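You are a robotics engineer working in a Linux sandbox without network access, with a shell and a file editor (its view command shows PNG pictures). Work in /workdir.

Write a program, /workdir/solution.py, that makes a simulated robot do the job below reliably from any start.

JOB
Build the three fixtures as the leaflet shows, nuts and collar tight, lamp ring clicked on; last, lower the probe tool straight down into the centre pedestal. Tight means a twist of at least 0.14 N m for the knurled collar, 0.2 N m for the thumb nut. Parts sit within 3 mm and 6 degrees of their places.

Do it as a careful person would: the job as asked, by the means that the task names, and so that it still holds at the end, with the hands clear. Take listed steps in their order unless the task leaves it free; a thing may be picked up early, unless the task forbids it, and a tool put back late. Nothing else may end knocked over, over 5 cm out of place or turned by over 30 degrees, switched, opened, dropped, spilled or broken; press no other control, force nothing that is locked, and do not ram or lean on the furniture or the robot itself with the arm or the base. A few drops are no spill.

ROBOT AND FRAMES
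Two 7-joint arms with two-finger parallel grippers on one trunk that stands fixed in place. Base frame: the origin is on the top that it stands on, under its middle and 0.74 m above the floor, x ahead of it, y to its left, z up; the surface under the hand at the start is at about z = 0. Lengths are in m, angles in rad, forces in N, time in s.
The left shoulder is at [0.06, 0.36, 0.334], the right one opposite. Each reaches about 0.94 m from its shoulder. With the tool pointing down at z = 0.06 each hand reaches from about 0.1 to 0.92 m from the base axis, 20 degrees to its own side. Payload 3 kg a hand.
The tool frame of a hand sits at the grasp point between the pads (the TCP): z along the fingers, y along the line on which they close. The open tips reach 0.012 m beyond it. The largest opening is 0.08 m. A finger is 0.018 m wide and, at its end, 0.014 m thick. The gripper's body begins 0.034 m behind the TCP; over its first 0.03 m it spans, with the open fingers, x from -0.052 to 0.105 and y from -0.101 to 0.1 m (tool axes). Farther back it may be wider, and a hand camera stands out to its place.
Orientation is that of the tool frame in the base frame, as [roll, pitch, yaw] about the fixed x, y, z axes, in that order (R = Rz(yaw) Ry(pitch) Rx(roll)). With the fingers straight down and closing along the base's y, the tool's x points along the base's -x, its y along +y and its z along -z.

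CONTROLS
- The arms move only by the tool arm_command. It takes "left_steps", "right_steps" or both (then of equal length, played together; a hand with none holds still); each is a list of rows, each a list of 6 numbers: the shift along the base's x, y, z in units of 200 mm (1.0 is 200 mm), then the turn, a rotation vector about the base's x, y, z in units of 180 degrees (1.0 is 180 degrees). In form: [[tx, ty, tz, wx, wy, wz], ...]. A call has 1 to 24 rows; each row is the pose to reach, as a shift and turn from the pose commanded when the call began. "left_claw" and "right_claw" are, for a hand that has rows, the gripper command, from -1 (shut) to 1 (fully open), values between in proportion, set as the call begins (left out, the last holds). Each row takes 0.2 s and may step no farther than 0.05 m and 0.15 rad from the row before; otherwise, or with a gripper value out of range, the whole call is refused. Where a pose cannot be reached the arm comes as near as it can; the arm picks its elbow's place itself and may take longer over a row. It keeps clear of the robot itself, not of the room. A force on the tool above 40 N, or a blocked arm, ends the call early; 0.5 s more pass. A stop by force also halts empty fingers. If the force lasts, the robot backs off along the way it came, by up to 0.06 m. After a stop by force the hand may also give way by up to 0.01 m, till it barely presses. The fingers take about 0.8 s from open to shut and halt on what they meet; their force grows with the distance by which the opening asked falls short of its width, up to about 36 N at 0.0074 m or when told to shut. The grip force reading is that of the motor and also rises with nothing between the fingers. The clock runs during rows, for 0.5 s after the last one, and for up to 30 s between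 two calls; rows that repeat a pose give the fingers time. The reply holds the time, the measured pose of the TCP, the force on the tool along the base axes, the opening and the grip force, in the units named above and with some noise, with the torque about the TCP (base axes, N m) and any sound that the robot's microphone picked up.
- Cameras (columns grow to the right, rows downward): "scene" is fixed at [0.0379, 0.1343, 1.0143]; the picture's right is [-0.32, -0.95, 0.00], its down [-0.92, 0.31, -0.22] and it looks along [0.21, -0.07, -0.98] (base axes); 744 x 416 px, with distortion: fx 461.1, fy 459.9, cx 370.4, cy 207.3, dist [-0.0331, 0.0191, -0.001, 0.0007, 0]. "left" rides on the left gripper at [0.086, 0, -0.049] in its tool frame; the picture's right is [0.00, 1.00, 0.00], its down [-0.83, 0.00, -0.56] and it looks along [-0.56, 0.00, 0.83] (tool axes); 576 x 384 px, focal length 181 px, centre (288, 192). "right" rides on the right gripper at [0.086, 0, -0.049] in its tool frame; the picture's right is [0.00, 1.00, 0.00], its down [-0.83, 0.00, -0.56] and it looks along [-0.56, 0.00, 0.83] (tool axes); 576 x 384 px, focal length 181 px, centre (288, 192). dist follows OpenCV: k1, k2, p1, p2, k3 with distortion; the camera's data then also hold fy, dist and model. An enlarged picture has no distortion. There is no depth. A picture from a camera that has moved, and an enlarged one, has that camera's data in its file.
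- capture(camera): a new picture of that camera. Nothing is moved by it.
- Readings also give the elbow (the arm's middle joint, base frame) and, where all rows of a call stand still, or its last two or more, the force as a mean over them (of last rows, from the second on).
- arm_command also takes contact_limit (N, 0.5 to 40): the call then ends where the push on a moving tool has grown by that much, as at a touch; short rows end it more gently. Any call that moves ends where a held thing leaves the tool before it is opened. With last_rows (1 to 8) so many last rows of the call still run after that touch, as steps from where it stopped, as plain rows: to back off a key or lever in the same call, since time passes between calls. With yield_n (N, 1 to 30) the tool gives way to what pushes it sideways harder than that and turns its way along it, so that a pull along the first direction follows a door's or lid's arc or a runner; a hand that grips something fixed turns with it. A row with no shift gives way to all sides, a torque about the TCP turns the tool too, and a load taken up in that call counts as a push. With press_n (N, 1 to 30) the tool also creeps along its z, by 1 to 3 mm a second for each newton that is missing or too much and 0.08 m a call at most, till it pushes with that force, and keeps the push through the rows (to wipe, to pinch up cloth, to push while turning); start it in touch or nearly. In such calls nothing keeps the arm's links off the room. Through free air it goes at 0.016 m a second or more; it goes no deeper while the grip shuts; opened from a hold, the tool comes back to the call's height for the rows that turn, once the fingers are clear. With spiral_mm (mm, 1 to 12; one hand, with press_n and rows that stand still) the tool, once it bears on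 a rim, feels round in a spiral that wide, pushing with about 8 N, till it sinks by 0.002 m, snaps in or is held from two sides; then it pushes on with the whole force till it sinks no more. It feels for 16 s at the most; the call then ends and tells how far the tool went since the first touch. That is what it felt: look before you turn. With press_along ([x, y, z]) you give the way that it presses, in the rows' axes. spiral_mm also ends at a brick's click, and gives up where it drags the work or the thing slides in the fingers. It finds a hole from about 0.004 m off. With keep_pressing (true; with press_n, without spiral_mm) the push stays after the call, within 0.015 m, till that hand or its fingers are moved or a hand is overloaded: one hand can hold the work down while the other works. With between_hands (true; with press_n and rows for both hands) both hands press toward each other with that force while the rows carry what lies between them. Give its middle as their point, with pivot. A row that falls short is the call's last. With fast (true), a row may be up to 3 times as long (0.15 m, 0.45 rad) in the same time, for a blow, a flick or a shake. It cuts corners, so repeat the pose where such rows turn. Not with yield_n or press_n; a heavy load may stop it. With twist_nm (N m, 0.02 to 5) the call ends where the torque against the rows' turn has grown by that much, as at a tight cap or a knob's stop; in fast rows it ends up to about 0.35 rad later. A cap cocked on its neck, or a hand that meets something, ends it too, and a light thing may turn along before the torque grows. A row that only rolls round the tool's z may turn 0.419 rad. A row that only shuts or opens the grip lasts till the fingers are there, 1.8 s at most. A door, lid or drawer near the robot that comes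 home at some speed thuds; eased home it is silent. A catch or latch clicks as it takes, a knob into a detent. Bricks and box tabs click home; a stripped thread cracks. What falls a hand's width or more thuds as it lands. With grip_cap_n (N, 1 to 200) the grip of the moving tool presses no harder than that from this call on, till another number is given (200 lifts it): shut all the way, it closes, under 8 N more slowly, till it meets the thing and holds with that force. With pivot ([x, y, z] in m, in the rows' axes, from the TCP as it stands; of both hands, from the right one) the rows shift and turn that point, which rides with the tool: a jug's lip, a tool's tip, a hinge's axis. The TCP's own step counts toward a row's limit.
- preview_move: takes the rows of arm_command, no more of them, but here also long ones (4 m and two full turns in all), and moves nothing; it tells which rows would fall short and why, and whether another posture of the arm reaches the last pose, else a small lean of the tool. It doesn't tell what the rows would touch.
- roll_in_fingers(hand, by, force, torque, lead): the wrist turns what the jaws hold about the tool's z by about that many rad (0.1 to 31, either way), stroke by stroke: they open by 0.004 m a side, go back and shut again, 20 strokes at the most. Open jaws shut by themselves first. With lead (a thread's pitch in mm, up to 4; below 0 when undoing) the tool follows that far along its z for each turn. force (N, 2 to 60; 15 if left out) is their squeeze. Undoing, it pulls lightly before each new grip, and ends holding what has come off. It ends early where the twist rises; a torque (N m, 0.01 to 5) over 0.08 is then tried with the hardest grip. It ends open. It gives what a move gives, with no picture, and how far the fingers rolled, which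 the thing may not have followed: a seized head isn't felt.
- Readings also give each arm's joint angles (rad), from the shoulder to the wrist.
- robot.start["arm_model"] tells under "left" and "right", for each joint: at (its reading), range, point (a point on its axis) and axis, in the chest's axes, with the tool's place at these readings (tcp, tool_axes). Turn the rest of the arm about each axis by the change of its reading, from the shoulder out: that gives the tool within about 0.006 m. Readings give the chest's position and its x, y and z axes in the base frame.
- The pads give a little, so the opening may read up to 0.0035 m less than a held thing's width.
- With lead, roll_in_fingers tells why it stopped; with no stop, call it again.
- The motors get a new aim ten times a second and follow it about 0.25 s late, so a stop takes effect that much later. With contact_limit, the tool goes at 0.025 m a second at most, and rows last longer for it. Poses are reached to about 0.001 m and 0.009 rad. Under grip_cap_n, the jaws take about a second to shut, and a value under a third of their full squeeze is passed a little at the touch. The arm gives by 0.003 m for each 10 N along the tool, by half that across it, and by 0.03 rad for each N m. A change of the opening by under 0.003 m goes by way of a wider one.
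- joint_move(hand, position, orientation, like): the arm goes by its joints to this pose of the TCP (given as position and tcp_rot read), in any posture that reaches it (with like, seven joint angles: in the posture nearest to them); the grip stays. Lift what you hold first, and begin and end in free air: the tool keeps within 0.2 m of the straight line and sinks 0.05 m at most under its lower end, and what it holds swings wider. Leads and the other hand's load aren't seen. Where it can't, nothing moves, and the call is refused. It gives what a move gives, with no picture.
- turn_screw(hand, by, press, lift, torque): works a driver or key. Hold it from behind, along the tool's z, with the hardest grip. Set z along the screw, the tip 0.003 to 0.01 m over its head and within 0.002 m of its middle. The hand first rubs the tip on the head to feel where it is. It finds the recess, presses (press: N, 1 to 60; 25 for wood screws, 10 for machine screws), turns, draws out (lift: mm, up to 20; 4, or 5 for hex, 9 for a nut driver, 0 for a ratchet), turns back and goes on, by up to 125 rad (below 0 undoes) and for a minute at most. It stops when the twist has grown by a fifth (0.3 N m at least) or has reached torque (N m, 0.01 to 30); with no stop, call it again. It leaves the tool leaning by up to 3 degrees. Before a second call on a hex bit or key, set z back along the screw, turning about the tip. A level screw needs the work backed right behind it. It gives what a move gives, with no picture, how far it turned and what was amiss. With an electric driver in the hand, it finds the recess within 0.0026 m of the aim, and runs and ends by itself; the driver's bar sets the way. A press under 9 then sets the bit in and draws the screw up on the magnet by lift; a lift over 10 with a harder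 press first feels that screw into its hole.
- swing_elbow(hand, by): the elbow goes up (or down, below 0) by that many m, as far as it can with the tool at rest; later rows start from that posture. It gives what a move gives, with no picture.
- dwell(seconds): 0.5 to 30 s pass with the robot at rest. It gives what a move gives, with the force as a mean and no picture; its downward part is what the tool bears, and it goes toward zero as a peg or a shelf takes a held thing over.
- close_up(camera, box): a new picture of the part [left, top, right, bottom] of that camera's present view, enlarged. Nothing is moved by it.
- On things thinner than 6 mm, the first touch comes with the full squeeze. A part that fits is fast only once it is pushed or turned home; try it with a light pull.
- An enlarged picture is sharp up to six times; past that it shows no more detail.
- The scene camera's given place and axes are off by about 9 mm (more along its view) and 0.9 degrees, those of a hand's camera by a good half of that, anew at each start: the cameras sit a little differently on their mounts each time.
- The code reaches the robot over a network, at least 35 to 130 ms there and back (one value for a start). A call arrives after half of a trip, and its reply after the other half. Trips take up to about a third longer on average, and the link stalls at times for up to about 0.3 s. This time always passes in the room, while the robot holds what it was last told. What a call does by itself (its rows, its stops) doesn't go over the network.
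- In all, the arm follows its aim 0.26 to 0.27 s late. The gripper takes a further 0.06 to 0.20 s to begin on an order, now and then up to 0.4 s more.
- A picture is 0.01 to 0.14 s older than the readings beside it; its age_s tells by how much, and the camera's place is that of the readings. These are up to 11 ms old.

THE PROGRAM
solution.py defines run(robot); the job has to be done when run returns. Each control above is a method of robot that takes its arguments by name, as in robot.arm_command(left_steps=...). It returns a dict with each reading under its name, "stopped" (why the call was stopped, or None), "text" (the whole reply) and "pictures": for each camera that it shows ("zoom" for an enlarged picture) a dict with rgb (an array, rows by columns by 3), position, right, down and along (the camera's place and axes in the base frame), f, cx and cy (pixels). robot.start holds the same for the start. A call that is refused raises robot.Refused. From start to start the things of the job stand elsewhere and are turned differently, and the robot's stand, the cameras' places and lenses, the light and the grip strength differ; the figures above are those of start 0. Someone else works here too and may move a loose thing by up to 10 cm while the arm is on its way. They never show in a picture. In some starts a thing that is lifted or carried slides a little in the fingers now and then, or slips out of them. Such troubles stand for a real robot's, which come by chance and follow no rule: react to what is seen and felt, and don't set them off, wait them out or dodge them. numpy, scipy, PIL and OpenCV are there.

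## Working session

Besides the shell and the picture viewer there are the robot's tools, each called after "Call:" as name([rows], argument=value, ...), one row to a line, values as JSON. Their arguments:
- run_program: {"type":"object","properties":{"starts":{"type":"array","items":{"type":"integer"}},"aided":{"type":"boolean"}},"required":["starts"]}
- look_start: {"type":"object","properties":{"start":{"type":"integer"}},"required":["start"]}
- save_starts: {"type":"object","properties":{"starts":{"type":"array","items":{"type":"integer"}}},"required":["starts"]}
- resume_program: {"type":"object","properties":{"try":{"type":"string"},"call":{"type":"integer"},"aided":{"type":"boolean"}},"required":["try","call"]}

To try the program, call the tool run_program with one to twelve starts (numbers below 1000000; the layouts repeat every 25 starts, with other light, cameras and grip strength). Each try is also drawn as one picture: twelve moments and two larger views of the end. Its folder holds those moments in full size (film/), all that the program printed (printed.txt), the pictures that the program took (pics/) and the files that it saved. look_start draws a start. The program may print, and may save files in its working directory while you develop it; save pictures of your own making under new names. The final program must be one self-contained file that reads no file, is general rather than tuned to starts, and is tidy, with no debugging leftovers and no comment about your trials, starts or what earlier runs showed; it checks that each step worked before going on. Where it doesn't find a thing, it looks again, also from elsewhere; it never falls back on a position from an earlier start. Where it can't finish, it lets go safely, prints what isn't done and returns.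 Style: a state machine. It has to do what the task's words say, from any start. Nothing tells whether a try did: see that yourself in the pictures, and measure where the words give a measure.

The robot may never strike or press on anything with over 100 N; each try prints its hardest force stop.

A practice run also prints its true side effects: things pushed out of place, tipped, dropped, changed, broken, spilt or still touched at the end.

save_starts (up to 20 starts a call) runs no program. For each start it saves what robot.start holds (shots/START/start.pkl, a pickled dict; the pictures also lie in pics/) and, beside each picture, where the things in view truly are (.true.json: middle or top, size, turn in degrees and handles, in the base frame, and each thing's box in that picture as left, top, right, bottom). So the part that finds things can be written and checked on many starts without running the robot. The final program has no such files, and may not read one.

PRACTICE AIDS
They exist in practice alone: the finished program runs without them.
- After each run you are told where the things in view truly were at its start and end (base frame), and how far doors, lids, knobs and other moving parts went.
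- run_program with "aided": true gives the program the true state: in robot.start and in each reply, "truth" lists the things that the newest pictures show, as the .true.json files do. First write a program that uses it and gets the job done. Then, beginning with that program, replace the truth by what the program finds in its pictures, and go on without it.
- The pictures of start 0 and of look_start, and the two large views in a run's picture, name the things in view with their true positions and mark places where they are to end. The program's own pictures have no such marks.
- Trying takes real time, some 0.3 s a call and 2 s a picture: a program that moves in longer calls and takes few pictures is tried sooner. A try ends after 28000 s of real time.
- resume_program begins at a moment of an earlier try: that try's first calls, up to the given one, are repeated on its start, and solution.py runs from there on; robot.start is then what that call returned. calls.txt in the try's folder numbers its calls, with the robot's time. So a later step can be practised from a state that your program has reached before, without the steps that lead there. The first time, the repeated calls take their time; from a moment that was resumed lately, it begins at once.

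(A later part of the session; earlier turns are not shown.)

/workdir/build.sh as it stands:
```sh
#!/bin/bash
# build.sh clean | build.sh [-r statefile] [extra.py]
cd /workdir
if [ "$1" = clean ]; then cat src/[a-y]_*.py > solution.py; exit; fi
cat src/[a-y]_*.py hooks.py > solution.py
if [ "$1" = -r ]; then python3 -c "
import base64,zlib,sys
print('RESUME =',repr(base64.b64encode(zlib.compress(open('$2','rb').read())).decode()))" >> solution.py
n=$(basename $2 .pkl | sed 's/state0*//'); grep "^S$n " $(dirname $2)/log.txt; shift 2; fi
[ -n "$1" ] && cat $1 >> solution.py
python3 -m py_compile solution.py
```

```bash
cd /workdir && awk '/^S35 /,/^S53 /' runs/054_start32/log.txt | grep -v preview | cut -c1-210 | head -120; grep -n "    def drag" -A36 src/g_job.py | cut -c1-200
```

```text
S35 #133 NEXT_STEP nest base real 310 
S36 #133 PLAN nest base real 310 
S37 #133 APPROACH nest base real 311 right grip (-0.4 3.6 21.2 y96.3 t50.0) w-8 goal (203.4 -275.2 0.1 y-83.8 t0.0) DRAG
   #134 t225 r3   -> (306.2 -49.1 131.4 y179.9 t0.0) o35.5 F[-0.4, -0.3, -1.0] T[-0.01, 0.0, 0.04] q[0.7,-0.0,0.2,2.7,0.0,0.4,-2.3] 
   #135 t229 r0 joint_move  -> (256.3 -316.8 134.2 y12.4 t50.1) o35.5 F[0.2, 1.2, 0.5] T[0.01, 0.02, 0.0] q[0.3,-0.0,-0.1,2.8,-0.0,1.3,0.0] 
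   #137 t230 r6  {'right_claw': -1.0} -> (222.3 -324.9 48.9 y12.4 t50.1) o0.0 F[-0.3, 0.7, -0.7] T[-0.03, 0.02, 0.01] q[0.2,0.2,-0.0,2.8,0.0,1.0,-0.0] 
  FIT27 refine nest base sup 0.99 n258 d=[ 0.01 -0.48 -0.01] (185.4 -332.9 0.1 y-83.9 t0.1)
  FIT28 refine nest base sup 0.62 n258 d=[ 0.   -0.48 -0.04] (185.4 -332.9 0.0 y96.1 t0.1)
  FIT29 refine nest base sup 0.83 n197 d=[ 0.09 -0.53  0.09] (182.0 -301.1 0.2 y96.1 t0.0)
S38 #138 DRAG nest base real 320 
   #139 t232 r5   -> (198.5 -330.1 28.5 y12.4 t50.1) o0.0 F[0.4, 0.2, 0.0] T[0.01, -0.03, 0.06] q[0.2,0.3,-0.0,2.9,-0.0,0.9,-0.0] 
  *#140 t234 r5  {'contact_limit': 3} -> (190.9 -330.8 23.3 y12.4 t50.1) o0.0 F[0.1, -0.4, 1.1] T[0.03, 0.02, -0.04] q[0.2,0.3,0.0,2.9,0.0,0.8,-0.0] stop row 5: TOUCH
  *#141 t238 r15  {'contact_limit': 14, 'press_n': 5, 'press_along': [0, 0, -1]} -> (208.9 -273.1 23.1 y12.4 t50.1) o0.0 F[0.5, -0.2, 4.3] T[0.01, -0.01, 0.0] q[0.3,0.3,0.1,2.8,0.1,0.9,0.1] 
   #142 t240 r6   -> (241.9 -270.0 54.7 y12.4 t50.1) o0.0 F[0.4, -0.3, -0.1] T[0.0, 0.01, 0.03] q[0.3,0.2,0.1,2.7,0.1,1.0,0.1] 
S39 #142 SEARCH nest base real 335 
   #143 t242 r0 joint_move  -> (315.4 -252.9 219.0 y22.7 t25.0) o0.0 F[0.6, 0.1, 0.0] T[0.0, 0.03, 0.0] q[0.4,-0.4,0.0,2.8,0.0,1.2,-0.0] 
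   #144 t244 r5  {'right_claw': 1.0} -> (315.5 -252.9 218.9 y22.6 t25.0) o79.8 F[-0.5, -0.6, -0.4] T[-0.03, -0.04, 0.03] q[0.4,-0.4,0.0,2.8,0.0,1.2,-0.0] 
  FIT30 refine nest base sup 0.31 n407 d=[-2.57 -2.22  0.  ] (307.4 -173.9 11.7 y-90.3 t0.0)
  FIT31 refine nest base sup 0.11 n1018 d=[2.56 2.49 0.  ] (187.9 -330.4 0.1 y-87.4 t0.1)
  *leads [ 195 -306    6] t0
S40 #148 SEARCH nest base real 344 
S41 #148 INSPECT nest base real 344 
   #149 t247 r0 joint_move  -> (244.3 -277.2 73.9 y30.1 t40.1) o79.8 F[-1.0, -0.7, 0.4] T[0.0, 0.01, 0.01] q[0.4,0.1,0.1,2.9,-0.1,0.9,-0.0] 
   #150 t249 r4  {'right_claw': 0.2} -> (244.4 -277.3 74.0 y30.1 t40.0) o47.7 F[-0.3, -0.4, 0.1] T[-0.01, -0.01, -0.01] q[0.4,0.1,0.1,2.9,-0.1,0.9,-0.0] 
  FIT32 refine nest base sup 0.97 n266 d=[ 0.12 -0.46  0.03] (195.4 -306.2 0.0 y-77.9 t0.0)
  FIT33 refine nest base sup 0.63 n266 d=[ 0.13 -0.5  -0.01] (195.4 -306.3 -0.0 y102.1 t0.0)
  FIT34 refine nest base sup 0.63 n266 d=[ 0.17 -0.45  0.07] (188.7 -274.9 0.1 y102.2 t0.0)
  FIT35 refine nest base sup 0.80 n174 d=[ 0.16 -0.48 -0.04] (195.5 -306.2 12.6 y-55.8 t180.0)
  FIT36 refine nest base sup 0.93 n174 d=[ 0.17 -0.5  -0.04] (195.5 -306.3 12.6 y135.6 t180.0)
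  FIT37 refine nest base sup 0.40 n174 d=[-0.   -0.07 -0.01] (202.1 -337.1 12.6 y-40.1 t180.0)
  FIT38 slanted nest base sup 0.96 n266 d=[0.  0.  0.1] (195.4 -306.2 0.1 y-77.9 t0.4)
S42 #151 PLAN nest base real 350 
S43 #151 APPROACH nest base real 351 right grip (-0.2 1.3 21.7 y99.6 t40.0) w-8 goal (219.2 -251.1 0.0 y-77.9 t0.0) DRAG
   #152 t252 r0 joint_move  -> (223.4 -294.5 55.9 y21.7 t40.0) o47.7 F[0.0, -0.7, 0.6] T[0.0, 0.0, 0.0] q[0.4,0.1,0.0,2.9,-0.0,0.8,0.0] 
   #154 t254 r4  {'right_claw': -1.0} -> (223.3 -295.0 56.0 y21.8 t39.9) o0.0 F[-0.4, -0.3, 0.7] T[-0.01, 0.0, -0.02] q[0.4,0.1,0.0,2.9,-0.0,0.8,0.0] 
  FIT39 refine nest base sup 0.99 n257 d=[-0.24  0.06  0.05] (195.2 -306.2 0.1 y-77.8 t0.1)
  FIT40 refine nest base sup 0.61 n257 d=[-0.24  0.1   0.03] (195.2 -306.1 0.1 y102.2 t0.0)
  FIT41 refine nest base sup 0.81 n203 d=[-0.23 -0.05  0.11] (188.5 -275.0 0.2 y102.1 t0.0)
S44 #155 DRAG nest base real 356 
   #156 t256 r5   -> (203.7 -302.4 31.4 y21.8 t39.9) o0.0 F[-0.3, 0.0, -0.1] T[-0.03, -0.02, -0.01] q[0.4,0.2,0.0,3.0,-0.0,0.7,0.0] 
  *#157 t258 r5  {'contact_limit': 3} -> (196.6 -303.5 23.6 y21.8 t39.9) o0.0 F[-0.3, 0.3, 1.0] T[0.01, 0.0, 0.0] q[0.4,0.2,0.0,3.0,-0.0,0.7,0.0] stop row 5: TOUCH
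  *#158 t259 r14  {'contact_limit': 14, 'press_n': 5, 'press_along': [0, 0, -1]} -> (198.3 -301.9 23.8 y21.8 t39.9) o0.0 F[-0.8, -0.1, 0.2] T[0.0, 0.02, 0.0] q[0.4,0.2,0.0,3.0,-0.0,0.7,0.0] stop row 2: TOUCH
   #159 t260 r6   -> (222.7 -293.7 62.6 y21.8 t39.9) o0.0 F[0.0, 0.5, 0.6] T[-0.04, -0.03, 0.02] q[0.4,0.1,0.0,2.9,0.0,0.9,0.0] 
PRINT nest base: it could not be slid
S45 #159 SEARCH nest base real 363 
   #160 t262 r0 joint_move  -> (302.4 -225.7 219.8 y28.9 t25.0) o0.0 F[-0.4, 0.0, -0.3] T[0.01, 0.0, 0.02] q[0.5,-0.4,0.0,2.7,0.0,1.2,-0.0] 
   #161 t264 r5  {'right_claw': 1.0} -> (302.5 -225.7 219.7 y28.9 t25.1) o79.8 F[-0.3, 0.4, -0.5] T[-0.02, -0.03, 0.0] q[0.5,-0.4,0.0,2.7,0.0,1.2,-0.0] 
  FIT42 refine nest base sup 0.31 n430 d=[-1.33 -2.41  0.01] (308.7 -174.1 11.7 y-90.6 t0.0)
  FIT43 refine nest base sup 0.86 n862 d=[0.78 1.44 0.12] (196.0 -304.7 0.2 y-77.8 t0.1)
  *leads [ 196 -305    7] t0
S46 #165 SEARCH nest base real 372 
S47 #165 INSPECT nest base real 372 
   #166 t267 r0 joint_move  -> (245.0 -276.5 74.0 y29.9 t40.1) o79.8 F[-0.7, -0.3, 0.0] T[-0.01, 0.0, 0.0] q[0.5,0.1,0.0,2.9,-0.1,0.9,-0.0] 
   #167 t269 r4  {'right_claw': 0.2} -> (245.1 -276.5 74.2 y29.8 t40.0) o47.8 F[-0.7, 0.5, 0.3] T[-0.03, 0.01, 0.02] q[0.5,0.1,0.0,2.9,-0.1,0.9,-0.0] 
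  FIT44 refine nest base sup 0.95 n266 d=[-0.19 -0.05  0.06] (195.8 -304.8 0.1 y-77.8 t0.0)
  FIT45 refine nest base sup 0.64 n266 d=[-0.17 -0.1   0.03] (195.8 -304.8 0.0 y102.1 t0.0)
  FIT46 refine nest base sup 0.62 n266 d=[-0.17 -0.01  0.07] (189.1 -273.5 0.1 y102.2 t0.0)
  FIT47 refine nest base sup 0.79 n174 d=[-0.14 -0.09 -0.  ] (195.9 -304.8 12.6 y29.4 t180.0)
  FIT48 refine nest base sup 0.95 n174 d=[-0.14 -0.11 -0.  ] (195.9 -304.8 12.6 y167.9 t180.0)
  FIT49 refine nest base sup 0.41 n174 d=[-1.6   6.5   0.01] (201.2 -329.5 12.6 y169.7 t180.0)
  FIT50 slanted nest base sup 0.95 n266 d=[-0.03 -0.    0.13] (195.8 -304.8 0.2 y-77.9 t0.4)
S48 #168 PLAN nest base real 378 
S49 #168 APPROACH nest base real 378 right grip (0.5 1.2 21.7 y70.0 t40.0) w-8 goal (219.1 -249.5 0.1 y-77.8 t0.0) DRAG
   #169 t271 r0 joint_move  -> (225.9 -309.1 55.8 y-8.0 t40.3) o47.8 F[0.3, -0.3, -0.7] T[0.02, 0.0, -0.02] q[0.3,0.1,-0.1,2.9,0.3,0.8,0.0] 
   #171 t274 r4  {'right_claw': -1.0} -> (225.7 -308.9 56.0 y-7.9 t39.9) o0.0 F[0.2, -0.4, -0.7] T[-0.02, 0.01, -0.01] q[0.3,0.1,-0.1,2.9,0.3,0.8,0.0] 
  FIT51 refine nest base sup 0.99 n253 d=[-0.07 -0.02 -0.04] (195.7 -304.8 0.0 y-77.8 t0.1)
  FIT52 refine nest base sup 0.64 n248 d=[-0.09  0.05 -0.02] (195.7 -304.7 0.0 y102.2 t0.0)
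  FIT53 refine nest base sup 0.70 n233 d=[-0.05 -0.17  0.11] (189.0 -273.7 0.2 y102.2 t0.0)
S50 #172 DRAG nest base real 385 
   #173 t276 r5   -> (205.4 -305.6 31.0 y-7.9 t39.9) o0.0 F[0.3, -0.9, -1.1] T[0.02, 0.01, 0.0] q[0.3,0.2,-0.1,3.0,0.4,0.7,-0.0] 
  *#174 t278 r5  {'contact_limit': 3} -> (199.7 -304.8 23.7 y-7.9 t39.9) o0.0 F[-0.2, 0.1, 0.2] T[0.01, -0.03, 0.03] q[0.3,0.2,-0.1,3.0,0.4,0.7,-0.0] stop row 5: TOUCH
  *#175 t281 r14  {'contact_limit': 14, 'press_n': 5, 'press_along': [0, 0, -1]} -> (223.4 -251.0 23.6 y-7.9 t39.9) o0.0 F[1.0, 0.5, 0.7] T[-0.02, -0.06, -0.02] q[0.4,0.2,0.0,2.9,0.5,0.7,0.0] stop row 14: TOUCH
   #176 t283 r6   -> (250.0 -260.2 62.7 y-7.9 t39.9) o0.0 F[0.3, 0.0, 0.0] T[0.02, 0.01, 0.05] q[0.3,0.1,-0.0,2.9,0.4,0.9,0.1] 
PRINT nest base: it could not be slid
S51 #176 SEARCH nest base real 399 
   #177 t285 r0 joint_move  -> (301.4 -223.9 219.9 y29.3 t24.8) o0.0 F[-1.1, 0.3, 0.6] T[0.0, -0.03, 0.03] q[0.5,-0.4,-0.0,2.8,-0.0,1.2,0.0] 
   #178 t287 r5  {'right_claw': 1.0} -> (301.6 -223.8 219.9 y29.3 t24.8) o80.1 F[-0.2, -0.6, 0.0] T[0.0, 0.01, -0.04] q[0.5,-0.4,-0.0,2.8,-0.0,1.2,0.0] 
  FIT54 refine nest base sup 0.31 n434 d=[-2.16 -1.95 -0.  ] (307.8 -173.7 11.7 y-92.2 t0.0)
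  FIT55 refine nest base sup 0.07 n869 d=[2.93 1.03 0.  ] (198.7 -303.8 0.0 y-75.0 t0.1)
  *leads [ 212 -259    6] t0
S52 #182 SEARCH nest base real 407 
S53 #182 INSPECT nest base real 407 
402:    def drag(self):
403-        """Slides the part along, under the fingertips or ahead of one. It may lag or stray, so it is then looked for anew."""
404-        arm, pose = self.arm, self.scene[self.part]
405-        start, shift = pose * self.chosen.grip.pose, (self.chosen.goal.p - pose.p) * [1, 1, 0]
406-        arm.settle(start * Pose(UP * 12 * MM), start.R[:, 2])
407-        press = {} if arm.touch(start, 3) in (None, NO_WAY) else dict(press_n=5, press_along=[0, 0, -1])
408-        stopped = arm.move((arm.aim if press else start).shifted(shift), speed=0.025, rest=1, contact_limit=14, **press)
409-        clear = arm.aim.shifted(unit(UP - unit(shift)) * 6 * MM)
410-        arm.move(clear, clear * HOVER, speed=0.08, rest=2)
411-        self.unreachable.append((arm, start))
412-        state = self.seek(pose.p + shift / 2)
413-        return self.retry("it could not be slid", state) if stopped else state
414-
415-    def close_on(self, arm, hand, grip):
416-        """Takes the part with the hand at this pose. Returns what went wrong, or None."""
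417-        part, back = self.part, hand.R[:, 2]
418-        overlap = grip.pose.to_local(part.skin)[:, 2].max() + TIP
419-        arm.settle(hand.shifted(back * (overlap + 3 * MM)), back)
420-        if arm.touch(hand, 6) and np.linalg.norm(arm.pose.p - hand.p) > np.clip(overlap / 3, 2.2 * MM, 4 * MM):
421-            return "the fingers met something on their way to it"
422-        if back @ arm.reading("wrist_force") > 1.8:
423-            arm.move(arm.pose.shifted(back * 1.2 * MM))
424-        if arm.set_opening(0):
425-            arm.move(arm.pose.shifted(back * 1.2 * MM))
426-            arm.set_opening(0)
427-        return None if grip.fits(arm.opening) else "the fingers did not close on it"
428-
429-    def back_off(self, arm, grip, by=HOVER):
430-        arm.set_opening(max(grip.width + CLEARANCE, arm.opening))
431-        arm.move(arm.pose * by, speed=0.08, rest=2)
432-
433-    def grasp(self):
434-        arm, grip, pose = self.arm, self.chosen.grip, self.scene[self.part]
435-        problem = self.close_on(arm, pose * grip.pose, grip)
436-        if problem:
437-            self.back_off(arm, grip)
438-            self.unreachable.append((arm, pose * grip.pose))
```

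```bash
cd /workdir && awk '/^S30 /,/^S36 /' runs/054_start31/log.txt | grep -v preview | cut -c1-210 | head -50; cat p24.py | cut -c1-220
```

```text
S30 #101 NEXT_STEP nest base real 209 
S31 #101 PLAN nest base real 209 
S32 #101 APPROACH nest base real 210 right grip (-0.0 0.2 21.7 y96.2 t35.0) w-8 goal (208.3 -230.3 0.0 y-70.3 t0.0) DRAG
   #102 t163 r0 joint_move  -> (242.9 -271.5 82.9 y25.7 t35.0) o34.8 F[0.3, -0.4, 0.5] T[0.0, 0.01, 0.03] q[0.5,-0.0,-0.1,2.9,0.0,0.9,-0.0] 
   #104 t165 r4  {'right_claw': -1.0} -> (228.2 -279.4 58.9 y25.8 t35.0) o0.2 F[0.1, 0.0, 0.3] T[-0.01, -0.02, -0.02] q[0.5,0.0,-0.1,3.0,0.0,0.8,-0.0] 
  FIT15 refine nest base sup 0.99 n246 d=[ 0.41  0.27 -0.02] (204.5 -289.9 0.0 y-70.4 t0.0)
  FIT16 refine nest base sup 0.61 n248 d=[ 0.42  0.24 -0.04] (204.5 -289.9 0.0 y109.6 t0.0)
  FIT17 refine nest base sup 0.82 n188 d=[0.45 0.31 0.02] (193.7 -259.8 0.1 y109.7 t0.0)
S33 #105 DRAG nest base real 214 
   #106 t167 r5   -> (210.7 -286.5 31.2 y25.8 t35.0) o0.2 F[0.4, 0.1, -0.5] T[0.04, 0.04, -0.01] q[0.5,0.1,-0.0,3.0,0.0,0.6,-0.0] 
  *#107 t168 r5  {'contact_limit': 3} -> (205.7 -289.5 23.8 y25.8 t35.0) o0.2 F[0.0, -0.5, 0.4] T[0.01, 0.01, -0.02] q[0.4,0.2,0.0,3.0,0.0,0.6,-0.0] stop row 5: TOUCH
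  *#108 t170 r14  {'contact_limit': 14, 'press_n': 5, 'press_along': [0, 0, -1]} -> (210.2 -267.2 23.7 y25.8 t35.0) o0.2 F[0.5, 0.1, 1.6] T[0.03, 0.01, 0.0] q[0.5,0.2,0.1,3.0,0.1,0.6,0.0] stop row 7: TOUCH
   #109 t172 r6   -> (232.3 -260.4 63.4 y25.8 t35.0) o0.2 F[-0.2, -0.5, -0.4] T[0.02, 0.0, 0.0] q[0.4,0.0,0.1,2.9,0.0,0.8,0.0] 
PRINT nest base: it could not be slid
S34 #109 SEARCH nest base real 223 
   #110 t174 r0 joint_move  -> (289.1 -203.8 219.3 y34.1 t24.7) o0.2 F[0.4, -0.5, -0.1] T[-0.02, 0.01, 0.0] q[0.6,-0.4,0.0,2.8,0.0,1.2,0.0] 
   #111 t176 r5  {'right_claw': 1.0} -> (289.2 -203.6 219.2 y34.1 t24.8) o79.8 F[0.0, 0.4, 0.4] T[-0.05, 0.01, 0.0] q[0.6,-0.4,0.0,2.8,0.0,1.2,0.0] 
  FIT18 refine nest base sup 0.46 n506 d=[-3.94 -3.04 -0.03] (305.8 -175.3 11.7 y-90.0 t0.0)
  FIT19 refine nest base sup 0.27 n861 d=[0.5  5.17 0.01] (205.0 -284.7 0.0 y-70.5 t0.0)
  *leads [ 206 -272    6] t0
S35 #115 SEARCH nest base real 230 
S36 #115 INSPECT nest base real 230 
from ed import *
sub('f_plan.py','''        for fingers in (self.presses, self.pushers) if recessed else (self.pushers, self.presses):''',
'''        for fingers in (self.presses, self.pushers) if recessed else (self.pushers, self.hooks, self.presses):''')
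between('f_plan.py','    def presses(self, ahead):','    def pushers(self','''    def tips_at(self, spot, opening, aside):
        """Arms, poses and openings that take the fingertips' edge, so far to the side of the TCP, a little below this spot on the part."""
        for arm, roll, lean in product(self.scene.arms, np.arange(-180, 180, 30) * DEG, LEANS):
            hand = hand_pose(spot, arm.bearing(spot) + roll, lean) * Pose((-7.5 * MM * np.sign(lean), aside, 11 * MM))
            if arm.slack(hand) > 0 and room(hand.shifted(UP * 3 * MM), opening, self.scene.things[self.kind].points) > 0:
                yield arm, hand.shifted(-UP * 4 * MM), opening

    def presses(self, ahead):
        """Rated arms, poses and openings that set the edge of the shut fingertips on the part, to catch in its recesses."""
        kind = self.kind
        column = UP * np.arange(kind.reach, -kind.reach, -0.5 * MM)[:, None] + self.pose.to_world(kind.middle)
        for behind in (0, 0.008, -0.008):
            depth = distance(kind.shape, self.pose.to_local(column - ahead * behind))
            for way in self.tips_at(column[np.argmax(depth < 0)] - ahead * behind, 0, 0) if depth.min() < -2 * MM else ():
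                yield abs(behind) / 0.004, way

    def hooks(self, ahead):
        """Rated arms, poses and openings that dip the edge of one fingertip into a wide hole of the part."""
        holes = [np.r_[prism.centre, prism.high] for prism in self.kind.shape if prism.kind == "rim" and prism.corner > 10 * MM]
        for spot, side in product(holes if self.pose.tilt < 20 * DEG else (), (-1, 1)):
            ways = self.tips_at(self.pose.to_world(spot) + ahead * MM, FULL_OPENING, side * (FULL_OPENING + FINGER) / 2)
            yield from ((0, way) for way in ways if way[1].tilt > 20 * DEG)

''')
sub('f_plan.py','''            if crowding(shift) or max(map(crowding, lane)) > crowding(0):''',
'''            if goal.p[0] < min(pose.p[0], 0.12) or not scene.on_table(goal.p) or crowding(shift) or max(map(crowding, lane)) > crowding(0):''')
sub('f_plan.py','plans = list(islice(plans, 2))','plans = list(islice(plans, 3))')
sub('g_job.py','''        arm.set_opening(0)
        return None if grip.fits''','''        if back @ arm.reading("wrist_force") > 1.8:
            arm.move(arm.pose.shifted(back * 1.2 * MM))
        if arm.set_opening(0):
            arm.move(arm.pose.shifted(back * 1.2 * MM))
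            arm.set_opening(0)
        return None if grip.fits''')
```

```bash
cd /workdir && ./build.sh clean && python3 -m py_compile solution.py && cp -r src src_055 && cp solution.py clean_055.py
```

```text
(no output)
```

Call:
run_program(starts=[119,25,27,38])

```text
start 119: the program ran to its end; ended at 1154 s after 514 calls; force stops 0; side effects: none; picture: runs/055_start119/film.png
truly, at the start (base frame, m): rotary base middle [0.131, 0.194, 0.009], turned -113.0 degrees; steel plate middle [0.22, 0.232, 0.003], turned -111.0 degrees; chrome barrel middle [0.405, 0.288, 0.022], turned -90.0 degrees; blue ring middle [0.194, 0.298, 0.005], turned -126.0 degrees; brass core middle [0.405, 0.246, 0.02], turned -90.0 degrees; trial key tool middle [0.405, -0.325, 0.056], turned -90.0 degrees; pedestal block middle [0.234, -0.458, 0.02], turned -119.0 degrees; green cell middle [0.239, 0.411, 0.013], turned -85.0 degrees; spring contact middle [0.405, 0.204, 0.024], turned -90.0 degrees; pedestal barrel middle [0.405, 0.162, 0.035], turned -90.0 degrees; trial probe tool middle [0.405, -0.269, 0.047], turned -90.0 degrees; nest base middle [0.141, -0.215, 0.006], turned -113.0 degrees; reader housing middle [0.339, -0.322, 0.007], turned -98.0 degrees; knurled collar middle [0.36, 0.329, 0.007], turned -104.0 degrees; lamp ring middle [0.382, 0.397, 0.005], turned -61.0 degrees; thumb nut middle [0.504, 0.385, 0.009], turned -113.0 degrees
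truly, at the end (base frame, m): rotary base middle [0.31, 0.068, 0.021], turned -90.0 degrees; steel plate middle [0.22, 0.232, 0.003], turned -111.0 degrees; chrome barrel middle [0.405, 0.288, 0.022], turned -90.0 degrees; blue ring middle [0.194, 0.298, 0.005], turned -126.0 degrees; brass core middle [0.405, 0.246, 0.02], turned -90.0 degrees; trial key tool middle [0.405, -0.325, 0.056], turned -90.0 degrees; pedestal block middle [0.321, -0.05, 0.032], turned -90.0 degrees; green cell middle [0.239, 0.411, 0.013], turned -85.0 degrees; spring contact middle [0.405, 0.204, 0.024], turned -90.0 degrees; pedestal barrel middle [0.405, 0.162, 0.035], turned -90.0 degrees; trial probe tool middle [0.405, -0.269, 0.047], turned -90.0 degrees; nest base middle [0.31, -0.172, 0.018], turned -90.0 degrees; reader housing middle [0.339, -0.322, 0.007], turned -98.0 degrees; trial stylus tool middle [0.405, -0.381, 0.047], turned -90.0 degrees; knurled collar middle [0.36, 0.329, 0.007], turned -104.0 degrees; lamp ring middle [0.382, 0.397, 0.005], turned -61.0 degrees
first thumb nut: it did not get tight
second thumb nut: it is not where it was
second thumb nut: there is no way to grip it
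second thumb nut: there is no way to grip it
second thumb nut: there is no way to grip it
second thumb nut: there is no way to grip it
Stopped at the second thumb nut: there is no way to grip it.
Not done: second thumb nut, chrome barrel, steel plate, brass core, blue ring, spring contact, green cell, pedestal barrel, knurled collar, lamp ring, reader housing, key tool, stylus tool, probe tool

start 25: the program ran to its end; ended at 1530 s after 767 calls; force stops 0; side effects: none; picture: runs/055_start25/film.png
truly, at the start (base frame, m): rotary base middle [0.23, 0.202, 0.009], turned -80.0 degrees; steel plate middle [0.339, 0.215, 0.014], turned -91.0 degrees; chrome barrel middle [0.405, 0.288, 0.022], turned -90.0 degrees; blue ring middle [0.186, 0.322, 0.005], turned -59.0 degrees; brass core middle [0.405, 0.246, 0.02], turned -90.0 degrees; trial key tool middle [0.405, -0.325, 0.056], turned -90.0 degrees; pedestal block middle [0.22, -0.321, 0.02], turned -108.0 degrees; green cell middle [0.383, 0.415, 0.013], turned -109.0 degrees; spring contact middle [0.405, 0.204, 0.024], turned -90.0 degrees; pedestal barrel middle [0.405, 0.162, 0.035], turned -90.0 degrees; trial probe tool middle [0.405, -0.269, 0.047], turned -90.0 degrees; nest base middle [0.134, -0.187, 0.006], turned -132.0 degrees; reader housing middle [0.326, -0.348, 0.007], turned -85.0 degrees; trial stylus tool middle [0.405, -0.381, 0.047], turned -90.0 degrees; knurled collar middle [0.312, 0.304, 0.007], turned -84.0 degrees; lamp ring middle [0.323, 0.413, 0.005], turned -75.0 degrees
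truly, at the end (base frame, m): rotary base middle [0.31, 0.068, 0.021], turned -90.0 degrees; steel plate middle [0.31, 0.082, 0.027], turned -90.0 degrees; chrome barrel middle [0.31, 0.082, 0.034], turned -88.0 degrees; blue ring middle [0.311, 0.082, 0.034], turned -3.0 degrees; brass core middle [0.31, 0.082, 0.045], turned -90.0 degrees; trial key tool middle [0.311, 0.082, 0.07], turned -90.0 degrees; pedestal block middle [0.321, -0.05, 0.032], turned -90.0 degrees; green cell middle [0.346, -0.05, 0.031], turned -108.0 degrees; spring contact middle [0.31, -0.05, 0.042], turned -90.0 degrees; pedestal barrel middle [0.31, -0.05, 0.063], turned -90.0 degrees; trial probe tool middle [0.31, -0.049, 0.094], turned -90.0 degrees; nest base middle [0.31, -0.172, 0.018], turned -90.0 degrees; reader housing middle [0.309, -0.157, 0.028], turned -90.0 degrees; trial stylus tool middle [0.314, -0.173, 0.057], turned -90.0 degrees; knurled collar middle [0.31, -0.05, 0.053], turned -77.0 degrees; lamp ring middle [0.31, -0.05, 0.092], turned -151.0 degrees
first thumb nut: it slipped out of the fingers
steel plate: it slipped out of the fingers

start 27: the program ran to its end; ended at 1394 s after 704 calls; force stops 0; side effects: none; picture: runs/055_start27/film.png
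truly, at the start (base frame, m): rotary base middle [0.247, 0.206, 0.009], turned -106.0 degrees; steel plate middle [0.325, 0.174, 0.005], turned -91.0 degrees; chrome barrel middle [0.405, 0.288, 0.022], turned -90.0 degrees; blue ring middle [0.181, 0.301, 0.005], turned -79.0 degrees; brass core middle [0.405, 0.246, 0.02], turned -90.0 degrees; trial key tool middle [0.405, -0.325, 0.056], turned -90.0 degrees; pedestal block middle [0.217, -0.448, 0.02], turned -104.0 degrees; green cell middle [0.341, 0.338, 0.013], turned -102.0 degrees; spring contact middle [0.405, 0.204, 0.024], turned -90.0 degrees; pedestal barrel middle [0.405, 0.162, 0.035], turned -90.0 degrees; trial probe tool middle [0.405, -0.269, 0.047], turned -90.0 degrees; nest base middle [0.178, -0.262, 0.006], turned -69.0 degrees; reader housing middle [0.269, -0.313, 0.007], turned -67.0 degrees; trial stylus tool middle [0.405, -0.381, 0.047], turned -90.0 degrees; knurled collar middle [0.322, 0.291, 0.007], turned -110.0 degrees; lamp ring middle [0.256, 0.324, 0.005], turned -75.0 degrees
truly, at the end (base frame, m): rotary base middle [0.31, 0.068, 0.021], turned -90.0 degrees; steel plate middle [0.31, 0.082, 0.027], turned -90.0 degrees; chrome barrel middle [0.31, 0.082, 0.034], turned -79.0 degrees; blue ring middle [0.31, 0.081, 0.034], turned -11.0 degrees; brass core middle [0.31, 0.081, 0.045], turned -91.0 degrees; trial key tool middle [0.31, 0.081, 0.07], turned -90.0 degrees; pedestal block middle [0.321, -0.05, 0.032], turned -89.0 degrees; green cell middle [0.346, -0.049, 0.031], turned -161.0 degrees; spring contact middle [0.31, -0.049, 0.042], turned -87.0 degrees; pedestal barrel middle [0.31, -0.05, 0.063], turned -89.0 degrees; trial probe tool middle [0.309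, -0.05, 0.094], turned -90.0 degrees; nest base middle [0.31, -0.172, 0.018], turned -90.0 degrees; reader housing middle [0.31, -0.157, 0.028], turned -90.0 degrees; trial stylus tool middle [0.315, -0.174, 0.057], turned -90.0 degrees; knurled collar middle [0.31, -0.05, 0.053], turned -109.0 degrees; lamp ring middle [0.31, -0.05, 0.092], turned -134.0 degrees
reader housing: it slipped out of the fingers

start 38: the program ran to its end; ended at 1298 s after 665 calls; force stops 0; side effects: none; picture: runs/055_start38/film.png
truly, at the start (base frame, m): chrome barrel middle [0.405, 0.288, 0.022], turned -90.0 degrees; brass core middle [0.405, 0.246, 0.02], turned -90.0 degrees; trial key tool middle [0.405, -0.325, 0.056], turned -90.0 degrees; pedestal block middle [0.279, -0.468, 0.02], turned -98.0 degrees; green cell middle [0.367, 0.381, 0.013], turned -106.0 degrees; spring contact middle [0.405, 0.204, 0.024], turned -90.0 degrees; pedestal barrel middle [0.405, 0.162, 0.035], turned -90.0 degrees; trial probe tool middle [0.405, -0.269, 0.047], turned -90.0 degrees; nest base middle [0.207, -0.321, 0.006], turned -112.0 degrees; reader housing middle [0.314, -0.294, 0.007], turned -71.0 degrees; trial stylus tool middle [0.405, -0.381, 0.047], turned -90.0 degrees; knurled collar middle [0.317, 0.278, 0.007], turned -72.0 degrees; thumb nut middle [0.492, 0.334, 0.009], turned -112.0 degrees; thumb nut middle [0.523, -0.429, 0.009], turned -112.0 degrees; leaflet middle [0.545, -0.04, 0.133], turned -88.0 degrees; notebook middle [0.655, 0.43, 0.007], turned -82.0 degrees
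truly, at the end (base frame, m): rotary base middle [0.31, 0.068, 0.021], turned -90.0 degrees; steel plate middle [0.31, 0.082, 0.027], turned -90.0 degrees; chrome barrel middle [0.311, 0.082, 0.034], turned -89.0 degrees; blue ring middle [0.311, 0.082, 0.034], turned -69.0 degrees; brass core middle [0.311, 0.082, 0.045], turned -91.0 degrees; pedestal block middle [0.321, -0.05, 0.032], turned -90.0 degrees; green cell middle [0.346, -0.05, 0.031], turned -106.0 degrees; spring contact middle [0.309, -0.05, 0.042], turned -90.0 degrees; pedestal barrel middle [0.31, -0.05, 0.063], turned -89.0 degrees; trial probe tool middle [0.309, -0.051, 0.094], turned -90.0 degrees; nest base middle [0.31, -0.172, 0.018], turned -90.0 degrees; reader housing middle [0.311, -0.156, 0.028], turned -90.0 degrees; trial stylus tool middle [0.316, -0.172, 0.057], turned -90.0 degrees; knurled collar middle [0.31, -0.05, 0.053], turned -70.0 degrees; lamp ring middle [0.31, -0.05, 0.092], turned -170.0 degrees; thumb nut middle [0.31, 0.036, 0.033], turned -159.0 degrees
```

```bash
cd /workdir; ls runs/055_start119/pics | tail -40 | tr '\n' ' '; echo; ls runs/055_start119/film; grep -v -E "preview" runs/055_start119/calls.txt | tail -70 | cut -c1-200
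```

```text
492_zoom.json 492_zoom.png 493_zoom.json 493_zoom.png 494_zoom.json 494_zoom.png 503_zoom.json 503_zoom.png 504_zoom.json 504_zoom.png 505_zoom.json 505_zoom.png 506_zoom.json 506_zoom.png 509_zoom.json 509_zoom.png 517_zoom.json 517_zoom.png 518_zoom.json 518_zoom.png 519_zoom.json 519_zoom.png 520_zoom.json 520_zoom.png 523_zoom.json 523_zoom.png 531_zoom.json 531_zoom.png 534_zoom.json 534_zoom.png 541_zoom.json 541_zoom.png 544_zoom.json 544_zoom.png 552_zoom.json 552_zoom.png 555_zoom.json 555_zoom.png 562_zoom.json 562_zoom.png 
00_0s.png
01_39s.png
02_82s.png
03_117s.png
04_148s.png
05_209s.png
06_260s.png
07_483s.png
08_603s.png
09_838s.png
10_993s.png
11_1154s.png
445 981.8 s close_up
446 981.9 s close_up
447 990.4 s arm_command
448 993.1 s joint_move
449 995.1 s joint_move
450 996.8 s arm_command
451 999.1 s joint_move
452 1001.3 s joint_move
453 1003.2 s arm_command
454 1003.3 s close_up
455 1003.4 s close_up
456 1003.5 s close_up
457 1003.5 s close_up
458 1011.6 s joint_move
459 1013.4 s arm_command
460 1013.4 s close_up
461 1020.7 s joint_move
462 1022.7 s joint_move
463 1024.8 s joint_move
464 1025.8 s arm_command
465 1027.9 s joint_move
466 1029.9 s joint_move
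467 1031.5 s arm_command
468 1031.6 s close_up
469 1031.7 s close_up
470 1031.7 s close_up
471 1031.8 s close_up
472 1039.9 s joint_move
473 1041.6 s arm_command
474 1041.7 s close_up
475 1044.7 s joint_move
476 1046.9 s joint_move
477 1047.9 s arm_command
478 1050.0 s joint_move
479 1052.1 s joint_move
480 1053.5 s arm_command
481 1053.5 s close_up
482 1073.5 s joint_move
483 1074.9 s arm_command
484 1075.0 s close_up
485 1077.3 s joint_move
486 1079.5 s joint_move
487 1080.5 s arm_command
488 1083.5 s joint_move
489 1085.7 s joint_move
490 1087.0 s arm_command
491 1087.1 s close_up
492 1097.7 s joint_move
493 1099.0 s arm_command
494 1099.1 s close_up
495 1102.1 s joint_move
496 1104.5 s joint_move
497 1105.5 s arm_command
498 1107.7 s joint_move
499 1109.8 s joint_move
500 1111.1 s arm_command
501 1111.2 s close_up
502 1127.8 s joint_move
503 1129.2 s arm_command
504 1129.3 s close_up
505 1131.5 s joint_move
506 1133.8 s joint_move
507 1134.8 s arm_command
508 1137.8 s joint_move
509 1139.9 s joint_move
510 1141.3 s arm_command
511 1141.4 s close_up
512 1149.7 s joint_move
513 1152.2 s joint_move
514 1154.0 s arm_command
```

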